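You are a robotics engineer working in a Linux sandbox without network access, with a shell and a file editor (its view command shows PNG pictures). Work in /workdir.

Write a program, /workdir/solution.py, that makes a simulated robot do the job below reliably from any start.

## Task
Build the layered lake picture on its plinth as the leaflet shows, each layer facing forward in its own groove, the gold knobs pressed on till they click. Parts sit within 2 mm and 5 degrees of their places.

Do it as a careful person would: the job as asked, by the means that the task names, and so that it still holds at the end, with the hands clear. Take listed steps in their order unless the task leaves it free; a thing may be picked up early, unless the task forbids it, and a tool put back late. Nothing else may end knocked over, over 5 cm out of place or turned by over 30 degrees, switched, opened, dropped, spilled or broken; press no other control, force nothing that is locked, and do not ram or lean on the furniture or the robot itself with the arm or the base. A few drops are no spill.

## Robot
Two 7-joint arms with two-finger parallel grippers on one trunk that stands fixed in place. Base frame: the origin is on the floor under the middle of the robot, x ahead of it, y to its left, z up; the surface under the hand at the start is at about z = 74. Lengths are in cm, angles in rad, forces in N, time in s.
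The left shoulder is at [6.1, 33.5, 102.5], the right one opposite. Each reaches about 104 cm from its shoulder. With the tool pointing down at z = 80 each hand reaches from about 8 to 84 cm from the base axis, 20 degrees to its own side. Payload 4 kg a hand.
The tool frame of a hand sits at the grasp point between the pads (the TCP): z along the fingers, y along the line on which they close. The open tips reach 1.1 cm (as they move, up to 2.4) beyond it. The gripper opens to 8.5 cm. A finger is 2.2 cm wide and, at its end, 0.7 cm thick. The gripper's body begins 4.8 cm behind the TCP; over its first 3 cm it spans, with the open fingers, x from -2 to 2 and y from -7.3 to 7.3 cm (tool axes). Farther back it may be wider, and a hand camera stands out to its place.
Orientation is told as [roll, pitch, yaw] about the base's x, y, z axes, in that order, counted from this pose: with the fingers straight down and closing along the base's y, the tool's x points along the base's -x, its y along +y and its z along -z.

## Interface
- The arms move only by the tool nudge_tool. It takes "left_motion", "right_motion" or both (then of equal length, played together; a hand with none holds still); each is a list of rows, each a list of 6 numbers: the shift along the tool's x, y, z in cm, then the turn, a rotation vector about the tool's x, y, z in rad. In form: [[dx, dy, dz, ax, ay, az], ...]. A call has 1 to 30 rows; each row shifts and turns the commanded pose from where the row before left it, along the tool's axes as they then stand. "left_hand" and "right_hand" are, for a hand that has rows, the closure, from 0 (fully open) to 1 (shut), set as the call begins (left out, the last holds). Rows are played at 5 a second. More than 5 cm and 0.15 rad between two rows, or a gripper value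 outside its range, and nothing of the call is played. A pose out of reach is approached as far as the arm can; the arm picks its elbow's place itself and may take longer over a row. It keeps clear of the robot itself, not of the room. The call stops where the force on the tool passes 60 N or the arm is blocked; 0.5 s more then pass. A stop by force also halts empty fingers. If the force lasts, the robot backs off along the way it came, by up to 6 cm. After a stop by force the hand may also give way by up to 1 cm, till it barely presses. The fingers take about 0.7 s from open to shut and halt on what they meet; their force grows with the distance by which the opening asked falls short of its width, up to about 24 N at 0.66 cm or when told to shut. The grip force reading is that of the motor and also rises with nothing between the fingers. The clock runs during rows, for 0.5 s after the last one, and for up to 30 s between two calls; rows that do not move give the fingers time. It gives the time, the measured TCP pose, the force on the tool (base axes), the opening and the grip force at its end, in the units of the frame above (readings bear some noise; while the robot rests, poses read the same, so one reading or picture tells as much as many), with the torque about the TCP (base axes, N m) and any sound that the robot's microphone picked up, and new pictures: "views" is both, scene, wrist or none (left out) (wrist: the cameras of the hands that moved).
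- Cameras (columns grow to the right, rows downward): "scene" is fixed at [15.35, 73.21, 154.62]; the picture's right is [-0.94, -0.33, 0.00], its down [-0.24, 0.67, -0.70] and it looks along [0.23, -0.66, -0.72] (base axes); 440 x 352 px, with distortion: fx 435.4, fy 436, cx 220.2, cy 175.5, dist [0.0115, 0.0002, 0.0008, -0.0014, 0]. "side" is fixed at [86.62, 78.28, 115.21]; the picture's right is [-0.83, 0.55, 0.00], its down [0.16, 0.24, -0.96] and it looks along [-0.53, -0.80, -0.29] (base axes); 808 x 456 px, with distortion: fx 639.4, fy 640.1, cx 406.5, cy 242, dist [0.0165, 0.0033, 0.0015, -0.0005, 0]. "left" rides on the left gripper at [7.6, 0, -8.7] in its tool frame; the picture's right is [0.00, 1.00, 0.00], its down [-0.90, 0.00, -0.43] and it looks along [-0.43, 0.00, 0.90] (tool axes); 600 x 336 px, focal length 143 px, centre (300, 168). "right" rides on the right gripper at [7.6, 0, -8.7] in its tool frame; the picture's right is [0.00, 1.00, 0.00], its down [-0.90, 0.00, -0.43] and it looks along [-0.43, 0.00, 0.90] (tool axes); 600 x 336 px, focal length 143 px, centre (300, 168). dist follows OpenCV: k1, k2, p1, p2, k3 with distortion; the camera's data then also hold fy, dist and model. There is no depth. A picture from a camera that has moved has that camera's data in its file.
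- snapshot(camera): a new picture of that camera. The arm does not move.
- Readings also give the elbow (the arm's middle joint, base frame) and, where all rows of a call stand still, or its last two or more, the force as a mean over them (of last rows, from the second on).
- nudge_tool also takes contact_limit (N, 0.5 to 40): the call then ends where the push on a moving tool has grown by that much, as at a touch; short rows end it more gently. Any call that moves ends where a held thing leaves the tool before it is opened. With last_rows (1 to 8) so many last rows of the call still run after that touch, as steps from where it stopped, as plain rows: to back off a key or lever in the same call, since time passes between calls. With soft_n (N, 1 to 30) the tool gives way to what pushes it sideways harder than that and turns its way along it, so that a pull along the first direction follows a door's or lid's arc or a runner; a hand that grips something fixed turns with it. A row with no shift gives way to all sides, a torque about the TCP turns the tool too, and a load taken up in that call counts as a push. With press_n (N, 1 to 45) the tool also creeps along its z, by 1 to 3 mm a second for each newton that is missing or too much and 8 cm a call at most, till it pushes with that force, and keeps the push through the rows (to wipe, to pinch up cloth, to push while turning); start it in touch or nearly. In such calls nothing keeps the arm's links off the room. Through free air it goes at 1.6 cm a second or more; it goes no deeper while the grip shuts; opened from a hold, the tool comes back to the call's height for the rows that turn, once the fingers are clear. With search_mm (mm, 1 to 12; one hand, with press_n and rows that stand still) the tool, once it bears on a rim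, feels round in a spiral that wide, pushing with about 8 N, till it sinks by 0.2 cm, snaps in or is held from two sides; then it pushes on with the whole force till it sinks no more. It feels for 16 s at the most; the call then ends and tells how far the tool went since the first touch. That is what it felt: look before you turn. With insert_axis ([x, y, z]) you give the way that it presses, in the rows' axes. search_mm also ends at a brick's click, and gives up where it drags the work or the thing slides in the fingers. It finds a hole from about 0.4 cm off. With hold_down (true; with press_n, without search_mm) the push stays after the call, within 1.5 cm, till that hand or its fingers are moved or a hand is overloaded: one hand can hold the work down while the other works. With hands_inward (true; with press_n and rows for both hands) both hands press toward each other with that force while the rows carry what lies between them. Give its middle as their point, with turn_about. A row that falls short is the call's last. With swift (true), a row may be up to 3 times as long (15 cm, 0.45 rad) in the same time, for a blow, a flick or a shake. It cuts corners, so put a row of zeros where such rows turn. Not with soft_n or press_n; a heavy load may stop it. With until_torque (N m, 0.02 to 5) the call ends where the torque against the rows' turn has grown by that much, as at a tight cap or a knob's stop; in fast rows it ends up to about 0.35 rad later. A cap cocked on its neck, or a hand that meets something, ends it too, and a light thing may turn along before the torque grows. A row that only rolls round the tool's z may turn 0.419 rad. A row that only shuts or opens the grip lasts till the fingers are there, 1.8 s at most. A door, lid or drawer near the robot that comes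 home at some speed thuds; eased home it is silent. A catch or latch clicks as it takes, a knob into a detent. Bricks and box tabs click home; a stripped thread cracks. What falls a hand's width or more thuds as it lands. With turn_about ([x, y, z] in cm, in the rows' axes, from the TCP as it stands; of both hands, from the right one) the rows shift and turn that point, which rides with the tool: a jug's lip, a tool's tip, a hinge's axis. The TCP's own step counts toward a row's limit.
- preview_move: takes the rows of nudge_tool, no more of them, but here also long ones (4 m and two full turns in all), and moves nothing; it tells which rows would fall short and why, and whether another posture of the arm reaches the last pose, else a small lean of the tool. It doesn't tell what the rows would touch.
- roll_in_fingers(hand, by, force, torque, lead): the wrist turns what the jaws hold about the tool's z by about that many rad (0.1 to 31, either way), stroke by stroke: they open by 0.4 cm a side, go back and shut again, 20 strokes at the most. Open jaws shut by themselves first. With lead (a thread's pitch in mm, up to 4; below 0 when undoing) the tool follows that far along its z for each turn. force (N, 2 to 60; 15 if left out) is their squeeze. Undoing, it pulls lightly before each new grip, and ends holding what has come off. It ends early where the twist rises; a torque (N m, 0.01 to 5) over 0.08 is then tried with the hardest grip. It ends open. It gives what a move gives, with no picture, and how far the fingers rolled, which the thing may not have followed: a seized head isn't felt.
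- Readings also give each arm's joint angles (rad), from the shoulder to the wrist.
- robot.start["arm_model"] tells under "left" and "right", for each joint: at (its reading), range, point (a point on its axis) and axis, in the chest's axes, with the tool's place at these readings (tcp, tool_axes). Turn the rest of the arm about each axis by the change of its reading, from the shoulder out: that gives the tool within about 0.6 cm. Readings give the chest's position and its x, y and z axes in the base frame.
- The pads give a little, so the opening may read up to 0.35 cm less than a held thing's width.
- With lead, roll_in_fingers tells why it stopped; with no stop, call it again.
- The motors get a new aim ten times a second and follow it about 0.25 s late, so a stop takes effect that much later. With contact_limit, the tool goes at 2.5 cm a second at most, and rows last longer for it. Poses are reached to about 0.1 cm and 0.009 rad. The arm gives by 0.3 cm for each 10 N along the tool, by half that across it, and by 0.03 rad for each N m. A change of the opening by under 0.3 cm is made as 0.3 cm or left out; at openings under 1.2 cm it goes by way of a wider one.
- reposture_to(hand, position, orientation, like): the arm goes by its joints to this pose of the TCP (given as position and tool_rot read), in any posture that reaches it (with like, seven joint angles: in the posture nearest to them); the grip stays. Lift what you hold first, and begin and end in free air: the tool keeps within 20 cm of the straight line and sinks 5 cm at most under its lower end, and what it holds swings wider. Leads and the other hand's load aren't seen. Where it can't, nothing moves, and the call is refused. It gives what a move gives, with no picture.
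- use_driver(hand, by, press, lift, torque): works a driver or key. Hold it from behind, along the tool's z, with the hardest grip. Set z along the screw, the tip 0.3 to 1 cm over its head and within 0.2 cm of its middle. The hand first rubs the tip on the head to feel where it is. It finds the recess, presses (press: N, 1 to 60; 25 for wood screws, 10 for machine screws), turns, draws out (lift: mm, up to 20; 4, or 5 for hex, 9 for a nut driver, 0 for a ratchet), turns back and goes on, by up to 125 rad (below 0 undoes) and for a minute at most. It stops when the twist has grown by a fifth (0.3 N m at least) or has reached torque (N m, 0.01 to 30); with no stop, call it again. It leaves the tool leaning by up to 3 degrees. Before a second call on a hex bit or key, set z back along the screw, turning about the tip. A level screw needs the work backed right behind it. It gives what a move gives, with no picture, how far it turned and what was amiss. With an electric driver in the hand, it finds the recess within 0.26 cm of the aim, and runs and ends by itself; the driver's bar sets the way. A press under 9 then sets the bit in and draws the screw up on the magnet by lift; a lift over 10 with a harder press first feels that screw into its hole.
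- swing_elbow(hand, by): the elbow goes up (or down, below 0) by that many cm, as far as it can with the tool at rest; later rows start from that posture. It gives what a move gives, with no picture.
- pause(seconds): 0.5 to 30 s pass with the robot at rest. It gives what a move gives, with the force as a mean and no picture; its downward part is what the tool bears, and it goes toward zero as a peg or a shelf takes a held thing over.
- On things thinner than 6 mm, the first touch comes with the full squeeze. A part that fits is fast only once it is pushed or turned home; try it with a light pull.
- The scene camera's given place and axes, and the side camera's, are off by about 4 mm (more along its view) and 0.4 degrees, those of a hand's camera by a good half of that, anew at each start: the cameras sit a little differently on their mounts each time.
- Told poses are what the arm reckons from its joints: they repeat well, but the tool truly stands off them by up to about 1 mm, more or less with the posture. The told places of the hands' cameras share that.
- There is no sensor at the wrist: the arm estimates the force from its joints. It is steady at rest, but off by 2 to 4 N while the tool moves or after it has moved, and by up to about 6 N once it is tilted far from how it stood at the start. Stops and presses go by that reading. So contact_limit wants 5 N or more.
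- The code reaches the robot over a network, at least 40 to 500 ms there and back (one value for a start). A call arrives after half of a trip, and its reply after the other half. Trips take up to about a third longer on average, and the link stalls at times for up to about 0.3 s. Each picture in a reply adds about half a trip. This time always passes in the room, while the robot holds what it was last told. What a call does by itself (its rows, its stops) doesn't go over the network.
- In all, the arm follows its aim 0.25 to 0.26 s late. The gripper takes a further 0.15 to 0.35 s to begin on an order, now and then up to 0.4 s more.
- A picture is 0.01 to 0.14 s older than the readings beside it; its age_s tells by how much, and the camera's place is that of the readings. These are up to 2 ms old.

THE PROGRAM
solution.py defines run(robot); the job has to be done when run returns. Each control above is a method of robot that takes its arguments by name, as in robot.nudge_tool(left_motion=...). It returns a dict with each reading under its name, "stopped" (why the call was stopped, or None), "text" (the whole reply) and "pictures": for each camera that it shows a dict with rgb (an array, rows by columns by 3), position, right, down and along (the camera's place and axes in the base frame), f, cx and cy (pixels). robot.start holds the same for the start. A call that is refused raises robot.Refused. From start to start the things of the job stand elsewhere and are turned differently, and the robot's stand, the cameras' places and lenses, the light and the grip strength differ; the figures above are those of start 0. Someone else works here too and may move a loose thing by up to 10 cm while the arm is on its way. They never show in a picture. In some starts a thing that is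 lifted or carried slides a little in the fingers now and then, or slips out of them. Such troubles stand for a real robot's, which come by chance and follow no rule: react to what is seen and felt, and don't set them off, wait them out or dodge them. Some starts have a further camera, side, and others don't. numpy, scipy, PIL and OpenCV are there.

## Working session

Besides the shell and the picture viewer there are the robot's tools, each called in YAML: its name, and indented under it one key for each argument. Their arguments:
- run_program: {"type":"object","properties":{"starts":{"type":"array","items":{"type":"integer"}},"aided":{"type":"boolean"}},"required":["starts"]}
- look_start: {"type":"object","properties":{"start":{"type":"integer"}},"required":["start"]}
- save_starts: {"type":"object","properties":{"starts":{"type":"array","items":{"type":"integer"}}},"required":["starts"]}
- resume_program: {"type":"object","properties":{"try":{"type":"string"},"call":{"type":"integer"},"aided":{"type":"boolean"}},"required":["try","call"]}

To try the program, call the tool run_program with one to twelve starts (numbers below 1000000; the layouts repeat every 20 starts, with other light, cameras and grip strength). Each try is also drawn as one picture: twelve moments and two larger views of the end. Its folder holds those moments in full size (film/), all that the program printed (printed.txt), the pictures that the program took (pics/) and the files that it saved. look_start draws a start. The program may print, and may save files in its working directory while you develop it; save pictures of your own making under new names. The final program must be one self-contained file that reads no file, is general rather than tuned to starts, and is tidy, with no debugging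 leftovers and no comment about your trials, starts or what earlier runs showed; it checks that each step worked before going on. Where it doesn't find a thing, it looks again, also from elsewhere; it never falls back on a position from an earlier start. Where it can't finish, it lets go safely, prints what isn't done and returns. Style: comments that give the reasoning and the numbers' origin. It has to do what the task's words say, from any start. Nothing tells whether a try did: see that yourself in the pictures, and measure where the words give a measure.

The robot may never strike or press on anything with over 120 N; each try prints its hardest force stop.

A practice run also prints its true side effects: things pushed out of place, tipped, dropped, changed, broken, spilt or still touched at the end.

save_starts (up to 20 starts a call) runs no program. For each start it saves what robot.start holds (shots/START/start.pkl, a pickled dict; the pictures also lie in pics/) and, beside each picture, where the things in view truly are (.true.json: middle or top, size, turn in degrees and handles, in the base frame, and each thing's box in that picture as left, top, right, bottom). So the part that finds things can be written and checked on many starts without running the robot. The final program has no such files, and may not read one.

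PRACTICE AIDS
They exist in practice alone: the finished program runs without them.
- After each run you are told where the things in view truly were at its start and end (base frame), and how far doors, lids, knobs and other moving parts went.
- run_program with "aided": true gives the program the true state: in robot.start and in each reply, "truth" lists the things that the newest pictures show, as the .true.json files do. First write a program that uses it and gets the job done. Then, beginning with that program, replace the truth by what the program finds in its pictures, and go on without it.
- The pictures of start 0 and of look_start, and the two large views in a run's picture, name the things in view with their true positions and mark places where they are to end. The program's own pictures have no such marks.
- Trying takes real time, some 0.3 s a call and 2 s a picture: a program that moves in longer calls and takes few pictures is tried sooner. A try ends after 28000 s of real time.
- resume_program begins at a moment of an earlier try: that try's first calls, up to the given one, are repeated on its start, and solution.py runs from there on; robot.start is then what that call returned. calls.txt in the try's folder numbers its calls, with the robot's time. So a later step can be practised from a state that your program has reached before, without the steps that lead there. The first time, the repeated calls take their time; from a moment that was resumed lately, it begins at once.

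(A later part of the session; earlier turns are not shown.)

run_program:
  starts: [2,1,21,41]
  aided: true

```text
start 2: the program ran to its end; ended at 9 s after 5 calls; force stops 0; side effects: none; picture: runs/018_start2/film.png
truly, at the start (base frame, cm): picture plinth middle [39.2, 2.7, 75.2], turned 52.0 degrees; grooved frame side middle [51.5, -16.3, 81.5], turned -90.0 degrees; grooved frame side middle [51.5, -23.3, 81.5], turned -90.0 degrees; window mount middle [34.7, 27.9, 79.6], turned -88.0 degrees; reeds layer middle [42.3, 28.2, 79.6], turned -88.0 degrees; boat layer middle [49.9, 28.5, 79.6], turned -88.0 degrees; lake layer middle [30.9, 27.8, 79.6], turned -88.0 degrees; pines layer middle [53.7, 28.7, 79.6], turned -88.0 degrees; mountain layer middle [38.5, 28.1, 79.6], turned -88.0 degrees; sky layer middle [46.1, 28.4, 79.6], turned -88.0 degrees; open top plate middle [44.0, -31.3, 75.9], turned 0.0 degrees; pegged paper rose middle [32.3, -30.6, 76.1], turned 161.0 degrees; pegged paper rose middle [40.3, -16.8, 76.4], turned 44.0 degrees; gold knob middle [27.4, -25.5, 74.9], turned -102.0 degrees; gold knob middle [36.2, -9.6, 74.9], turned 178.0 degrees; picture frame board middle [44.0, -23.5, 75.2], turned -90.0 degrees
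truly, at the end (base frame, cm): picture plinth middle [39.2, 2.7, 75.2], turned 52.0 degrees; grooved frame side middle [51.5, -16.3, 81.5], turned -90.0 degrees; grooved frame side middle [51.5, -23.3, 81.5], turned -90.0 degrees; window mount middle [34.7, 27.9, 79.6], turned -88.0 degrees; reeds layer middle [42.3, 28.2, 79.6], turned -88.0 degrees; boat layer middle [49.9, 28.5, 79.6], turned -88.0 degrees; lake layer middle [30.9, 27.8, 79.6], turned -88.0 degrees; pines layer middle [53.7, 28.7, 79.6], turned -88.0 degrees; mountain layer middle [38.5, 28.1, 79.6], turned -88.0 degrees; sky layer middle [46.1, 28.4, 79.6], turned -88.0 degrees; open top plate middle [44.0, -31.3, 75.9], turned 0.0 degrees; pegged paper rose middle [32.3, -30.6, 76.1], turned 161.0 degrees; pegged paper rose middle [40.3, -16.8, 76.4], turned 44.0 degrees; gold knob middle [27.4, -25.5, 74.9], turned -102.0 degrees; gold knob middle [36.2, -9.6, 74.9], turned 178.0 degrees; picture layer board middle [42.3, 28.2, 75.0], turned -88.0 degrees
CRASH

start 1: the program ran to its end; ended at 175 s after 142 calls; force stops 0; side effects: sb rose0 broken; picture: runs/018_start1/film.png
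truly, at the start (base frame, cm): picture plinth middle [55.5, 1.6, 75.2], turned 80.0 degrees; grooved frame side middle [61.5, -16.3, 81.5], turned -90.0 degrees; grooved frame side middle [61.5, -23.3, 81.5], turned -90.0 degrees; window mount middle [45.2, 28.3, 79.6], turned -92.0 degrees; reeds layer middle [52.8, 28.1, 79.6], turned -92.0 degrees; boat layer middle [60.4, 27.9, 79.6], turned -92.0 degrees; lake layer middle [41.4, 28.4, 79.6], turned -92.0 degrees; pines layer middle [64.2, 27.8, 79.6], turned -92.0 degrees; mountain layer middle [49.0, 28.2, 79.6], turned -92.0 degrees; sky layer middle [56.6, 28.0, 79.6], turned -92.0 degrees; open top plate middle [54.0, -31.3, 75.9], turned 0.0 degrees; pegged paper rose middle [46.0, -15.5, 76.1], turned -56.0 degrees; pegged paper rose middle [40.1, -28.7, 76.1], turned -170.0 degrees; gold knob middle [52.9, -11.4, 75.8], turned -52.0 degrees; gold knob middle [40.9, -20.1, 75.8], turned 16.0 degrees; picture layer board middle [52.8, 28.1, 75.0], turned -92.0 degrees
truly, at the end (base frame, cm): picture plinth middle [55.5, 1.6, 75.2], turned 80.0 degrees; grooved frame side middle [61.7, -17.0, 81.5], turned -87.0 degrees; grooved frame side middle [62.0, -24.0, 81.5], turned -87.0 degrees; window mount middle [45.2, 28.3, 79.6], turned -92.0 degrees; reeds layer middle [52.8, 28.1, 79.6], turned -92.0 degrees; boat layer middle [60.4, 27.9, 79.6], turned -92.0 degrees; lake layer middle [41.4, 28.4, 79.6], turned -92.0 degrees; pines layer middle [64.2, 27.8, 79.6], turned -92.0 degrees; mountain layer middle [49.0, 28.2, 79.6], turned -92.0 degrees; sky layer middle [56.6, 28.0, 79.6], turned -92.0 degrees; open top plate middle [54.8, -32.4, 75.9], turned 2.0 degrees; pegged paper rose middle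 [46.6, -14.2, 75.5], turned -69.0 degrees; pegged paper rose middle [41.4, -31.4, 75.6], turned -161.0 degrees; gold knob middle [52.9, -12.6, 75.8], turned -50.0 degrees; gold knob middle [41.3, -21.7, 75.8], turned 19.0 degrees; picture frame board middle [54.5, -24.6, 75.2], turned -88.0 degrees

start 21: the program ran to its end; ended at 208 s after 143 calls; force stops 0; side effects: sb rose0 broken; picture: runs/018_start21/film.png
truly, at the start (base frame, cm): picture plinth middle [55.5, 1.6, 75.2], turned 80.0 degrees; grooved frame side middle [61.5, -16.3, 81.5], turned -90.0 degrees; grooved frame side middle [61.5, -23.3, 81.5], turned -90.0 degrees; window mount middle [45.2, 28.3, 79.6], turned -92.0 degrees; reeds layer middle [52.8, 28.1, 79.6], turned -92.0 degrees; boat layer middle [60.4, 27.9, 79.6], turned -92.0 degrees; lake layer middle [41.4, 28.4, 79.6], turned -92.0 degrees; pines layer middle [64.2, 27.8, 79.6], turned -92.0 degrees; mountain layer middle [49.0, 28.2, 79.6], turned -92.0 degrees; sky layer middle [56.6, 28.0, 79.6], turned -92.0 degrees; open top plate middle [54.0, -31.3, 75.9], turned 0.0 degrees; pegged paper rose middle [46.0, -15.5, 76.1], turned -56.0 degrees; pegged paper rose middle [40.1, -28.7, 76.1], turned -170.0 degrees; gold knob middle [52.9, -11.4, 75.8], turned -52.0 degrees; gold knob middle [40.9, -20.1, 75.8], turned 16.0 degrees; picture layer board middle [52.8, 28.1, 75.0], turned -92.0 degrees
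truly, at the end (base frame, cm): picture plinth middle [55.5, 1.6, 75.2], turned 80.0 degrees; grooved frame side middle [61.9, -17.1, 81.5], turned -88.0 degrees; grooved frame side middle [62.1, -24.0, 81.5], turned -88.0 degrees; window mount middle [45.2, 28.3, 79.6], turned -92.0 degrees; reeds layer middle [52.8, 28.1, 79.6], turned -92.0 degrees; boat layer middle [60.4, 27.9, 79.6], turned -92.0 degrees; lake layer middle [41.4, 28.4, 79.6], turned -92.0 degrees; pines layer middle [64.2, 27.8, 79.6], turned -92.0 degrees; mountain layer middle [49.0, 28.2, 79.6], turned -92.0 degrees; sky layer middle [56.6, 28.0, 79.6], turned -92.0 degrees; open top plate middle [54.9, -32.3, 75.9], turned 2.0 degrees; pegged paper rose middle [47.4, -16.0, 75.4], turned 29.0 degrees; pegged paper rose middle [41.6, -31.3, 75.6], turned -158.0 degrees; gold knob middle [53.2, -12.5, 75.8], turned -51.0 degrees; gold knob middle [41.5, -21.6, 75.8], turned 18.0 degrees; picture frame board middle [54.6, -24.5, 75.2], turned -88.0 degrees

start 41: the program ran to its end; ended at 275 s after 216 calls; force stops 0; side effects: none; picture: runs/018_start41/film.png
truly, at the start (base frame, cm): picture plinth middle [55.5, 1.6, 75.2], turned 80.0 degrees; grooved frame side middle [61.5, -16.3, 81.5], turned -90.0 degrees; grooved frame side middle [61.5, -23.3, 81.5], turned -90.0 degrees; window mount middle [45.2, 28.3, 79.6], turned -92.0 degrees; reeds layer middle [52.8, 28.1, 79.6], turned -92.0 degrees; boat layer middle [60.4, 27.9, 79.6], turned -92.0 degrees; lake layer middle [41.4, 28.4, 79.6], turned -92.0 degrees; pines layer middle [64.2, 27.8, 79.6], turned -92.0 degrees; mountain layer middle [49.0, 28.2, 79.6], turned -92.0 degrees; sky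 layer middle [56.6, 28.0, 79.6], turned -92.0 degrees; open top plate middle [54.0, -31.3, 75.9], turned 0.0 degrees; pegged paper rose middle [46.0, -15.5, 76.1], turned -56.0 degrees; pegged paper rose middle [40.1, -28.7, 76.1], turned -170.0 degrees; gold knob middle [52.9, -11.4, 75.8], turned -52.0 degrees; gold knob middle [40.9, -20.1, 75.8], turned 16.0 degrees; picture layer board middle [52.8, 28.1, 75.0], turned -92.0 degrees
truly, at the end (base frame, cm): picture plinth middle [55.5, 1.6, 75.2], turned 80.0 degrees; grooved frame side middle [61.9, -16.8, 81.5], turned -88.0 degrees; grooved frame side middle [62.0, -23.8, 81.5], turned -89.0 degrees; window mount middle [45.2, 28.3, 79.6], turned -92.0 degrees; reeds layer middle [52.8, 28.1, 79.6], turned -92.0 degrees; boat layer middle [60.4, 27.9, 79.6], turned -92.0 degrees; lake layer middle [41.4, 28.4, 79.6], turned -92.0 degrees; pines layer middle [64.2, 27.8, 79.6], turned -92.0 degrees; mountain layer middle [49.0, 28.2, 79.6], turned -92.0 degrees; sky layer middle [56.6, 28.0, 79.6], turned -92.0 degrees; open top plate middle [54.6, -31.9, 75.9], turned 1.0 degrees; pegged paper rose middle [46.7, -15.8, 75.6], turned -23.0 degrees; pegged paper rose middle [40.8, -29.7, 76.1], turned -165.0 degrees; gold knob middle [53.1, -12.1, 75.8], turned -51.0 degrees; gold knob middle [41.4, -21.1, 75.8], turned 17.0 degrees; picture frame board middle [54.5, -24.2, 75.2], turned -89.0 degrees
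```

```bash
cd /workdir; for s in 1 21 41; do echo "== $s"; cat runs/018_start$s/notes.txt | cut -c1-220 | head -70; done; wc -l src/*
```

```text
== 1
survey [55.   1.5 76.4] 0.9200640320777893 [ 53.8 -31.2  74. ] 0.8251193761825562 [ 53.2 -23.4  74.8] 0.6576946973800659 [52.3 27.6 74.8] 0.6182649731636047
rose [46.0, -15.5, 76.1] 0 -56.0
   #35 t44 nudge r {'right_hand': 0.8588235294117648} [ 46.01 -15.42  78.34] F [-0.9  1.7  1.3] w 1.89 heard: crack 
 d 1.4 yaw 0 x 0 2.50:2.48/0.1 2.35:2.36/0.0 2.25:2.31/1.4 2.15:2.31/5.0 2.05:2.31/6.9 1.95:2.28/11.8 1.80:2.28/19.3 1.60:2.12/22.7 1.20:1.89/34.3 0.00:1.77/39.5
 d 1.4 yaw 0.25 x 0 2.10:2.07/0.7 1.90:1.92/1.5 0.00:1.77/40.2
 d 1.4 yaw 0.5 x 0 2.10:2.12/1.2 1.90:1.96/1.0 0.00:0.00/32.4
 d 1.4 yaw 0.75 x 0 2.10:2.07/0.0 1.90:1.89/0.1 0.00:0.00/32.1
 d 1.4 yaw 1.0 x 0 2.10:2.07/0.1 1.90:1.89/0.2 0.00:0.00/31.9
 d 1.0 yaw 0 x 0 2.10:2.12/0.9 1.90:1.92/0.0 0.00:0.00/31.2
 d 0.7 yaw 0 x 0 2.10:2.12/0.5 1.90:1.92/0.4 0.00:0.00/30.4
 d 0.45 yaw 0 x 0 2.10:2.07/0.1 1.90:1.89/0.1 0.00:0.00/32.1
 d 0.25 yaw 0 x 0 2.10:2.07/0.1 1.90:1.89/0.1 0.00:0.00/32.6
rose [41.4, -31.4, 75.6] 61 -161.0
== 21
   before swing [ 0.62  0.52  1.17  1.53 -0.48  1.41 -2.56]
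   #1 t2 swing l {'hand': 'left', 'by': 30} [ 50.18  37.74 102.61] F [-1.9  2.2 -0.9] w 8.53 left hand out of reach, approached as far as the arm can: row 1 [ 0.4   0.39  0.74  1.52 -0.27  1.33 -2.77]
survey [55.   1.5 76.4] 0.8737078905105591 [ 53.8 -31.2  74. ] 0.8301356434822083 [ 52.9 -23.4  74.8] 0.6201586127281189 [52.3 27.9 74.8] 0.5883386731147766
rose [46.0, -15.5, 76.1] 0 -56.0
   #21 t33 nudge r {'right_hand': 0.7470588235294118} [ 46.01 -15.54  78.32] F [ 0.2 -0.4  0. ] w 2.15 heard: crack | stopped in row 1 (right hand): the held thing left the tool 
 d 1.4 yaw 0 x 0 2.50:2.52/0.1 2.35:2.33/0.0 2.25:2.33/2.1 2.15:2.12/0.1 2.05:2.08/0.8 1.95:2.08/2.8 1.80:2.05/6.7 1.60:2.00/17.1 1.20:1.88/26.2 0.00:1.65/43.7
 d 1.4 yaw 0.25 x 0 2.10:2.08/1.5 1.90:1.93/1.3 0.00:0.00/34.1
 d 1.4 yaw 0.5 x 0 2.10:2.12/1.3 1.90:1.95/1.0 0.00:0.95/43.9
 d 1.4 yaw 0.75 x 0 2.10:2.12/2.2 1.90:1.95/1.9 0.00:0.95/43.3
 d 1.4 yaw 1.0 x 0 2.10:2.12/1.5 1.90:1.95/1.0 0.00:0.95/43.7
 d 1.0 yaw 0 x 0 2.10:2.12/1.0 1.90:1.95/1.5 0.00:0.00/33.9
 d 0.7 yaw 0 x 0 2.10:2.08/0.1 1.90:1.88/0.0 0.00:0.00/35.3
 d 0.45 yaw 0 x 0 2.10:2.08/0.0 1.90:1.88/0.0 0.00:0.00/35.7
 d 0.25 yaw 0 x 0 2.10:2.08/0.0 1.90:1.88/0.0 0.00:0.00/35.0
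rose [41.6, -31.3, 75.6] 61 -158.0
== 41
   before swing [ 2.32 -0.84  1.4   1.68  0.83  1.62  2.19]
   #1 t2 swing l {'hand': 'left', 'by': 30} [ 45.86  29.23 102.01] F [-2.1 -2.2 -1.2] w 8.5 left hand out of reach, approached as far as the arm can: row 1 [ 2.53 -0.33  2.27  1.68  0.26  1.25  2.82]
survey [55.3  1.2 76.4] 0.8785915374755859 [ 54.1 -31.8  74. ] 0.8492449522018433 [ 53.2 -24.   74.8] 0.6106001734733582 [52.3 27.9 74.8] 0.5850505828857422
rose [46.0, -15.5, 76.1] 0 -56.0
 d 1.4 yaw 0 x 0 2.50:2.45/0.0 2.35:2.34/0.0 2.25:2.31/1.2 2.15:2.31/3.1 2.05:2.31/3.8 1.95:2.31/5.5 1.80:2.31/9.6 1.60:2.27/12.5 1.20:2.27/20.0 0.00:2.27/20.6
 d 1.4 yaw 0.25 x 0 2.10:2.27/2.7 1.90:2.27/6.9 0.00:2.24/20.5
 d 1.4 yaw 0.5 x 0 2.10:2.34/4.0 1.90:1.96/1.1 0.00:1.36/20.7
 d 1.4 yaw 0.75 x 0 2.10:2.24/2.6 1.90:1.93/2.0 0.00:1.36/21.0
 d 1.4 yaw 1.0 x 0 2.10:2.24/2.0 1.90:1.93/1.0 0.00:1.33/20.7
 d 1.0 yaw 0 x 0 2.10:2.13/0.0 1.90:1.96/1.3 0.00:0.00/11.1
 d 0.7 yaw 0 x 0 2.10:2.06/0.0 1.90:1.89/0.0 0.00:0.00/11.6
 d 0.45 yaw 0 x 0 2.10:2.06/0.1 1.90:1.89/0.1 0.00:0.00/16.5
 d 0.25 yaw 0 x 0 2.10:2.06/0.1 1.90:1.89/0.1 0.00:0.00/16.8
rose [40.8, -29.8, 76.1] 0 -169.0
 d 1.4 yaw 0 x 0 2.10:2.27/2.6 1.90:2.24/6.4 0.00:2.20/20.8
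 d 1.4 yaw 0 x 0.8 2.10:2.24/2.3 1.90:2.24/5.7 0.00:2.20/20.8
 d 1.4 yaw 0 x 1.2 2.10:2.24/2.4 1.90:2.24/6.3 0.00:2.20/21.1
 d 0.6 yaw 0 x 0 2.10:2.27/2.9 1.90:2.24/6.4 0.00:2.24/21.2
 d 0.6 yaw 0.3 x 0 2.10:2.31/2.7 1.90:2.31/7.0 0.00:2.27/21.1
 d 0.6 yaw 0.6 x 0 2.10:2.31/3.8 1.90:2.27/7.0 0.00:2.27/21.2
   90 src/a_head.py
  294 src/b_arm.py
  213 src/c_view.py
  136 src/d_models.py
  190 src/e_plan.py
  245 src/f_small.py
  385 src/m_builder.py
  343 src/n_small.py
 1896 total
```

```bash
cd /workdir; cat dev/e10.py; cat dev/b.sh dev/n.sh dev/mk.sh; cat dev/e9.py; cat dev/rec.py
```

```text
def run(robot):
    robot=Spy(robot); b=Builder(robot); h=b.right
    try:
        b.use(h); b.survey(h); h.look()
        roses=[t for t in robot.truth if 'rose' in t['name'] and t['tilt']<6]
        for n,t in enumerate(roses):
            c=np.array(t['centre'])
            for k in range(2):
                h.travel(hand_down([c[0],c[1],84],0),CLEAR,3.6); h.look()
                t=min((u for u in robot.truth if 'rose' in u['name']),key=lambda u:np.linalg.norm(np.array(u['centre'])-c)); c=np.array(t['centre'])
            note('rose',t['centre'],t['tilt'],t['yaw'])
            if t['tilt']>6: continue
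            top=c[2]+1.3
            def trial(depth,yaw,x,openings):
                p=hand_down([c[0],c[1],top-depth+2.37],yaw)*Pose([x,0,0])
                h.move(p.raised(2.5),opening=3.6); h.move((p,0.5)); out=[]
                for o in openings:
                    h.grip(o); h.play([h.aim]*2) ; r=h.reply
                    out.append('%.2f:%.2f/%.1f'%(o,h.width,r['right_gripper_force']))
                    h.grip(3.3)
                note(' d',depth,'yaw',yaw,'x',x,*out); h.move(p.raised(2.5))
            if n==0:
                trial(1.4,0,0,(2.5,2.35,2.25,2.15,2.05,1.95,1.8,1.6,1.2,0))
                for yaw in (0.25,0.5,0.75,1.0): trial(1.4,yaw,0,(2.1,1.9,0))
                for d in (1.0,0.7,0.45,0.25): trial(d,0,0,(2.1,1.9,0))
            else:
                for x in (0,0.8,1.2): trial(1.4,0,x,(2.1,1.9,0))
                for yaw in (0,0.3,0.6): trial(0.6,yaw,0,(2.1,1.9,0))
            h.look()
    except Exception:
        note(traceback.format_exc()[-900:]); print('CRASH')
    finally: save()
cd /workdir; sh dev/mk.sh; cat dev/lib.py dev/rec.py dev/${1:-e9}.py > solution.py; python3 dev/lint.py
# n.sh run pattern [lines]: notes from the first match on
sed -n "/$2/,\$p" /workdir/runs/$1/notes.txt | grep -v "as much as was asked *$" | grep -v "^  miss" | cut -c1-${4:-190} | head -${3:-60}
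cd /workdir; cat src/[a-y]_*.py > dev/lib.py

def run(robot):
    robot=Spy(robot)
    try: Builder(robot).build()
    except Exception:
        note(traceback.format_exc()[-900:]); print('CRASH')
    finally: save()


# ---- development only: keep every picture with the truth beside it
import pickle, sys, os, traceback
np.set_printoptions(suppress=True, precision=2, linewidth=200)
LOG = []
TRUTH = {}
NOTES = open('notes.txt', 'w')
def note(*a):
    print(*a, file=NOTES, flush=True)
class Spy:
    def __init__(self, robot):
        self.r = robot; self.start = robot.start; self.Refused = robot.Refused; self.n = 0; self.t = 0
        self.keep(robot.start)
    def keep(self, reply):
        self.truth = reply.get('truth') or getattr(self, 'truth', None)
        if 'time_s' in reply and 'left_position' in reply: self.arm = reply
        self.t = reply.get('time_s', self.t)
    def __getattr__(self, name):
        def call(**k):
            if name == 'swing_elbow': note('   before swing', np.array(self.arm[k['hand'] + '_joint angles']))
            reply = getattr(self.r, name)(**k); self.n += 1; self.keep(reply); self.last = reply
            if name != 'snapshot' and name != 'preview_move':
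                s = 'left' if 'left_motion' in k or k.get('hand') == 'left' else 'right'
                opts = {a: b for a, b in k.items() if not a.endswith('_motion') and a not in ('position', 'like', 'orientation')}
                if name != 'nudge_tool' or reply['stopped'] or 'reach' in reply['text'] or 'heard' in reply['text'] or 'sound' in reply['text']:
                    extra = [l for l in reply['text'].split('\n') if not l.startswith(('left_', 'right_', 'chest', 'time_s'))]
                    note('   #%d t%.0f' % (self.n, self.t), name[:5], s[0], opts, np.array(reply[s + '_position']), 'F', np.array(reply[s + '_force']), 'w', reply[s + '_gripper_width'], ' | '.join(e.split('; the commanded')[0] for e in extra if 'joints allow' not in e)[:230], np.array(reply[s + '_joint angles']) if name != 'nudge_tool' else '')
            return reply
        return call
_look = Hand.look
def look(self, *a, **k):
    aim = self.aim
    v = _look(self, *a, **k); r = self.robot.last
    f = sys._getframe(1); tag = f.f_code.co_name + '<' + f.f_back.f_code.co_name
    LOG.append(dict(tag=tag, n=self.robot.n, side=self.side, pic=r['pictures'][self.side], ap=aim.p, aR=aim.R, w=self.width, q=self.q,
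                    fp=self.fix.p, fR=self.fix.R, truth=r.get('truth'), t=self.robot.t))
    v.index = len(LOG) - 1
    if 0.1 < self.width and self.closure == 1 and r.get('truth'):
        t = min((t for t in r['truth'] if 'board' not in t['name'] and 'plinth' not in t['name']), default=None,
                key=lambda t: np.linalg.norm(np.array(t['centre']) - v.tool([0, 0, {12.9: 4.4, 1.4: 4.1}.get(t['size'][0], 1.8)])))
        if t: note('  ~true in hand', v.index, t['name'], v.tool.inv(t['centre']), 'tilt', t['tilt'])
    return v
Hand.look = look
def save():
    pickle.dump(LOG, open('log.pkl', 'wb'))
```

```bash
cd /workdir; cat src/a_head.py src/b_arm.py
```

```text
from contextlib import suppress

import cv2
import numpy as np
from scipy import ndimage
from scipy.optimize import linear_sum_assignment
from scipy.spatial.transform import Rotation

UP = np.array([0.0, 0.0, 1.0])
HAND_DOWN = np.diag([-1.0, 1.0, -1.0])      # tool axes at roll = pitch = yaw = 0


class Trouble(Exception):
    """A step did not work, and may be tried afresh."""


class Lost(Trouble):
    """The carried part is no longer in the fingers."""


class GiveUp(Exception):
    """A step did not work, and another try would not help."""


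FAILURES = (Trouble, ValueError, IndexError, cv2.error)     # the others arise where a picture shows nothing to fit


def unit(v):
    v = np.asarray(v, float)
    return v / np.linalg.norm(v)


def turn(vector):
    return cv2.Rodrigues(np.asarray(vector, float))[0]


def turn_of(matrix):
    return Rotation.from_matrix(matrix).as_rotvec()


def about_z(angle):
    return turn([0.0, 0.0, angle])


def wrap(angle):
    return (angle + np.pi) % (2 * np.pi) - np.pi


class Pose:
    """A rigid frame: R holds its axes as columns, p is its origin (cm)."""

    def __init__(self, p=(0, 0, 0), R=None):
        self.p = np.array(p, float)
        self.R = np.eye(3) if R is None else np.array(R, float)

    def __mul__(self, other):
        return Pose(self.p + self.R @ other.p, self.R @ other.R)

    def __call__(self, points):
        return np.asarray(points, float) @ self.R.T + self.p

    @property
    def inv(self):
        return Pose(-self.R.T @ self.p, self.R.T)

    @property
    def yaw(self):
        return np.arctan2(self.R[1, 0], self.R[0, 0])

    def shifted(self, by):
        return Pose(self.p + by, self.R)

    def raised(self, by):
        return Pose(self.p + by * UP, self.R)

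    def at_height(self, z):
        return Pose([self.p[0], self.p[1], z], self.R)

    def moved(self, step):
        """Shifted and turned along its own axes by a 6-vector."""
        return self * Pose(step[:3], turn(step[3:]))


def flat(x, y, z, yaw):
    return Pose([x, y, z], about_z(yaw))


def hand_down(p, yaw, lean=0.0):
    """Fingers down. The camera lies toward yaw + 180 degrees; a lean lowers it."""
    return Pose(p, about_z(yaw) @ HAND_DOWN @ turn([0, -lean, 0]))


# ---------------------------------------------------------------- arms

class Chain:
    """Kinematics of one arm, from the model given with the start."""

    def __init__(self, start, side):
        model = start["arm_model"][side]
        chest = Pose(start["chest position"], np.array(start["chest axes"]).T)
        self.q0 = np.array(model["at"])
        self.limits = np.array(model["range"])
        self.points = chest(model["point"])
        self.axes = np.array([unit(chest.R @ a) for a in model["axis"]])
        axes = Rotation.from_matrix(np.array(model["tool_axes"]).T).as_matrix()
        self.tool = chest * Pose(model["tcp"], axes)
        self.wrist = np.linalg.norm(self.tool.p - self.points[5])
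        # Shoulder to wrist, with the elbow still bent by half a radian.
        self.span = 0.968 * np.linalg.norm(np.diff(self.points[1::2], axis=0), axis=1).sum()

    def ceiling(self, pose):
        """The greatest height at which the arm can hold the tool over this place."""
        wrist = pose.p - self.wrist * pose.R[:, 2] - self.points[1]
        rise = self.span ** 2 - wrist[0] ** 2 - wrist[1] ** 2
        return pose.p[2] - wrist[2] + np.sqrt(rise) if rise > 0 else -np.inf

    def forward(self, q):
        R, t, points, axes = np.eye(3), np.zeros(3), [], []
        for point, axis, angle in zip(self.points, self.axes, q - self.q0):
            points.append(R @ point + t)
            axes.append(R @ axis)
            step = turn(axis * angle)
            t = t + R @ (point - step @ point)
            R = R @ step
        return Pose(t, R) * self.tool, np.array(points), np.array(axes)

    def error(self, pose, q):
        """The way from the tool to the pose, and the Jacobian; 30 cm count as one radian."""
        now, points, axes = self.forward(q)
        error = np.r_[(pose.p - now.p) / 30, cv2.Rodrigues(pose.R @ now.R.T)[0].ravel()]
        return error, np.vstack([np.cross(axes, now.p - points).T / 30, axes.T])

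    def solve(self, pose, q):
        """Newton steps from q; the third joint (the elbow's swing) stays as it is."""
        q = np.array(q, float)
        for _ in range(30):
            error, J = self.error(pose, q)
            if np.linalg.norm(error) < 5e-4:
                return q
            J[:, 2] = 0
            step = np.linalg.solve(J.T @ J + 1e-4 * np.eye(7), J.T @ error)
            q += step * min(1.0, 0.6 / np.abs(step).max())
        return None

    def follow(self, poses, q):
        """The joints after these poses, moving as little as they can, as rows move them.

        None if a joint comes near its stop or the arm nearly stretches or straightens its wrist.
        """
        q = np.array(q, float)
        least = min(0.12, self.room(q) - 0.01)
        for pose in poses:
            for _ in range(2):
                error, J = self.error(pose, q)
                q += J.T @ np.linalg.solve(J @ J.T + 1e-4 * np.eye(6), error)
            if np.linalg.norm(error) > 0.03 or self.room(q) < least or q[3] < 0.3:
                return None
        return q

    def room(self, q):
        """Least distance of a joint from its stop (rad). The elbow needs far less: the pose fixes its bend."""
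        return np.minimum(q - self.limits[:, 0], (self.limits[:, 1] - q) * [1, 1, 1, 6, 1, 1, 1]).min()

    def posture(self, pose, swings=(0.0, 0.3, -0.3, 0.6, -0.6), margin=0.15):
        """An elbow-up posture that reaches the pose with room at all stops, or None."""
        wrist = pose.p - self.wrist * pose.R[:, 2] - self.points[0]
        heading = np.arctan2(wrist[1], wrist[0])
        roll = (heading - pose.yaw) * self.axes[0][2]
        for swing in swings:
            q = self.solve(pose, [heading * self.axes[0][2], 0.6, swing, 1.5, 0, 1.1, -roll])
            if q is not None and self.room(wrap(q)) > margin and q[5] > 0.15 and abs(q[4]) < 2.0:
                return wrap(q)
        return None


class Hand:
    """One arm with its gripper and camera."""

    def __init__(self, robot, side):
        self.robot, self.side = robot, side
        self.chain = Chain(robot.start, side)
        self.closure = 0.0
        self.fix = Pose()             # the camera's true frame within the told one
        self.safe = CLEAR             # the height at which hand and load pass over everything
        self.origin = None            # where it gripped what it holds, and with what opening it came
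        self.table = None             # the table's tint in this camera
        self.bias = np.zeros(3)       # the tool's place by the camera's reading, less that by its own
        self.read(robot.start)
        self.aim = self.pose          # the commanded pose, from which rows count
        self.sure = True              # False where a touch has left the aim only roughly known

    def read(self, reply):
        side = self.side
        self.reply = reply
        R = Rotation.from_euler("xyz", reply[side + "_tool_rot"]).as_matrix() @ HAND_DOWN
        self.pose = Pose(reply[side + "_position"] + self.bias, R)
        self.q = np.array(reply[side + "_joint angles"])
        self.force = np.array(reply[side + "_force"])
        self.width = reply[side + "_gripper_width"]

    def call(self, control, **arguments):
        try:
            self.read(getattr(self.robot, control)(**arguments))
        except self.robot.Refused as why:
            raise Trouble("the %s arm refused a move: %s" % (self.side, why))

    def play(self, poses, opening=None, **options):
        """Send the poses as rows. Returns why the call stopped, or None."""
        if opening is not None:
            self.closure = float(np.clip(1 - opening / 8.5, 0, 1))
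        for first in range(0, len(poses), 30):
            rows, last = [], self.aim
            for pose in poses[first:first + 30]:
                step = last.inv * pose
                rows.append([float(v) for v in np.r_[step.p, turn_of(step.R)]])
                last = pose
            arguments = {self.side + "_motion": rows, **options}
            if opening is not None and first == 0:
                arguments[self.side + "_hand"] = self.closure
            self.call("nudge_tool", **arguments)
            self.aim = last
            if self.reply["stopped"] or "press_n" in options or "soft_n" in options:
                self.aim, self.sure = self.pose, False
            if self.reply["stopped"]:
                return self.reply["stopped"]
        return None

    def line(self, goal, step=4.0, start=None):
        """Poses on the straight way to the goal, at most step cm and 0.147 rad apart."""
        start = start or self.aim
        swing = turn_of(start.R.T @ goal.R)
        n = int(max(1, np.ceil(np.linalg.norm(goal.p - start.p) / step - 1e-6),
                    np.ceil(np.linalg.norm(swing) / 0.147)))
        return [Pose(start.p + (goal.p - start.p) * k / n, start.R @ turn(swing * k / n))
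                for k in range(1, n + 1)]

    def check(self, stopped):
        if stopped and "left the tool" in stopped:
            self.origin = None
            raise Lost("the part slipped out of the %s hand" % self.side)
        if stopped:
            raise Trouble("the %s hand %s" % (self.side, stopped))

    def arrive(self, stopped):
        """Check a move through free air, and keep the aim in step with the readings."""
        self.check(stopped)
        for _ in range(2):
            off = self.aim.inv * self.pose
            off = np.r_[off.p, turn_of(off.R)]
            short = self.sure and (np.linalg.norm(off[:3]) > 0.4 or np.linalg.norm(off[3:]) > 0.02)
            if not short:
                self.aim = self.aim.moved(off * (0.4 if self.sure else 1.0))
                self.sure = True
                return
            self.check(self.play([self.aim] * 3))         # it may only be lagging
        self.aim, self.sure = self.pose, False
        raise Trouble("the %s hand fell short of its aim" % self.side)

    def lower(self, z, step=0.4, force=6):
        """Straight down to this height, or till something bears. Returns whether it did."""
        stopped = self.play(self.line(self.aim.at_height(z), step), contact_limit=force)
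        if stopped and "as much as was asked" not in stopped:
            self.check(stopped)
        return bool(stopped)

    def touch(self, z):
        """Lower a held part so slowly that it won't be pushed along in the pads. Returns the height reached."""
        self.lower(z, 0.1, 5)
        return self.pose.p[2]

    def feed(self, aim, rim, end, shifts):
        """Lower a part past a rim, down to the end (both heights of the TCP). Returns whether it went in.

        Where it lands on the rim it is lifted, and tried again at the next shift.
        """
        ahead = about_z(aim.yaw)
        for shift in shifts:
            self.move(self.aim.at_height(rim + 0.35), aim.shifted(ahead @ shift).at_height(rim + 0.35))
            # 0.35 cm too deep means about 4 N, whatever the force reading does.
            self.lower(rim - 0.35, 0.15, 5)
            if self.pose.p[2] < rim - 0.15 and self.touch(end) < rim - 0.6 * (rim - end):
                note("  fed", shift, self.pose.p - aim.p, "%.2f %.2f" % (rim - self.pose.p[2], rim - end))
                return True
            note("  miss", shift, self.pose.p - aim.p, "%.2f" % (rim - self.pose.p[2]))
        return False

    def press(self, force, rows=5, **options):
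        """Push straight down with this force, however the tool leans. Returns whether something clicked."""
        down = (self.aim.R.T @ -UP).tolist()
        stopped = self.play([self.aim] * rows, press_n=force, insert_axis=down, **options)
        if stopped and "left the tool" in stopped:
            self.check(stopped)
        return any(sound in str(self.reply.get("heard")) for sound in ("snap", "click"))

    def move(self, *legs, opening=None, **options):
        """Straight moves that end in free air; a leg is a pose or (pose, cm per row)."""
        poses = []
        for leg in legs:
            goal, step = leg if isinstance(leg, tuple) else (leg, 4.0)
            poses += self.line(goal, step, poses[-1] if poses else None)
        self.arrive(self.play(poses, opening, **options))

    def route(self, goal, height, start, q):
        """Rows up to the height, across and down, and the joints after them; None if there are none.

        The tool turns about the vertical the short way, or the long way if a joint forbids that.
        Far out, the way sinks under the height as far as the arm's length demands.
        """
        def lowered(pose):
            return pose.at_height(min(pose.p[2], max(self.chain.ceiling(pose), min(start.p[2], goal.p[2]))))

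        first, over = (pose.at_height(max(height, pose.p[2])) for pose in (start, goal))
        up = self.line(lowered(first), start=start) if lowered(first).p[2] > start.p[2] else []
        down = self.line(goal, start=lowered(over)) if lowered(over).p[2] > goal.p[2] else []
        whole = over.R @ first.R.T
        short = np.arctan2(whole[1, 0] - whole[0, 1], whole[0, 0] + whole[1, 1])
        tilt = turn_of((about_z(short) @ first.R).T @ over.R)
        way = max(np.linalg.norm(over.p - first.p), np.linalg.norm(lowered(over).p - lowered(first).p))
        for spin in (short, short - np.copysign(2 * np.pi, short)):
            n = int(max(1, np.ceil(way / 4.0), np.ceil((abs(spin) + np.linalg.norm(tilt)) / 0.145)))
            rows = list(up)
            for k in np.arange(1, n + 1) / n:
                pose = Pose(first.p + (over.p - first.p) * k, about_z(spin * k) @ first.R @ turn(tilt * k))
                rows += self.line(lowered(pose), 4.9, rows[-1] if rows else start)
            rows += down or self.line(goal, start=rows[-1])[int(np.allclose(goal.p, rows[-1].p)):]
            end = self.chain.follow(rows, q)
            if end is not None:
                return rows, end
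        return None

    def travel(self, goal, height=0.0, opening=None):
        """Go to the goal by way of the height; by the joints where rows can't do it."""
        if abs(self.q[2]) > 1.0:              # rows let the elbow drift sideways over time
            self.call("swing_elbow", hand=self.side, by=30)
        way = self.route(goal, height, self.aim, self.q)
        if way:
            self.arrive(self.play(way[0], opening))
            return
        # Going by the joints, the tool may sink by some cm on the way.
        first, over = (pose.at_height(max(pose.p[2], min(height + 4, self.chain.ceiling(pose))))
                       for pose in (self.aim, goal))
        q = self.chain.posture(over)
        if q is None:
            raise Trouble("out of the %s hand's reach" % self.side)
        self.move(first, opening=opening)
        self.reposture(over, q)
        self.move(goal)

    def reposture(self, goal, q):
        angles = Rotation.from_matrix(goal.R @ HAND_DOWN).as_euler("xyz")
        self.call("reposture_to", hand=self.side, position=(goal.p - self.bias).tolist(),
                  orientation=angles.tolist(), like=q.tolist())
        self.aim = self.pose if self.reply["stopped"] else goal
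        self.arrive(self.reply["stopped"])

    def grip(self, opening):
        """Drive the fingers to this opening (cm) and wait for them."""
        self.play([self.aim], opening)
        return self.width

    def let_go(self, opening, rise):
        self.grip(opening)
        self.origin, self.safe = None, CLEAR
        self.move(self.aim.raised(rise))

    def feel(self, pose, point, depth):
        """Lower the shut fingertips, turned as in the pose, on a point. Returns how far over it they stop."""
        # Of leaning fingers only the lower edge touches.
        tip = [-np.clip(8 * pose.R[2, 0], -1.0, 1.0), 0, finger_reach(0)]
        over = pose.shifted(point - pose(tip))
        self.move(over.raised(1.5), opening=0)
        self.grip(0)
        return self.touch(over.p[2] - depth) - over.p[2]

    def look(self):
        """A picture. Its camera pose is the finest reading there is, so it also trims the others."""
        view = View(self.robot.snapshot(camera=self.side)["pictures"][self.side], self.fix, self.width)
        if self.table is None:
            self.table = table_tint(view)
        view.colours = Colours(view.rgb, self.table)
        trim = 0.3 * (view.tool.p - self.pose.p)
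        self.bias = self.bias + trim
        self.aim, self.pose = self.aim.shifted(trim), self.pose.shifted(trim)
        return view
```

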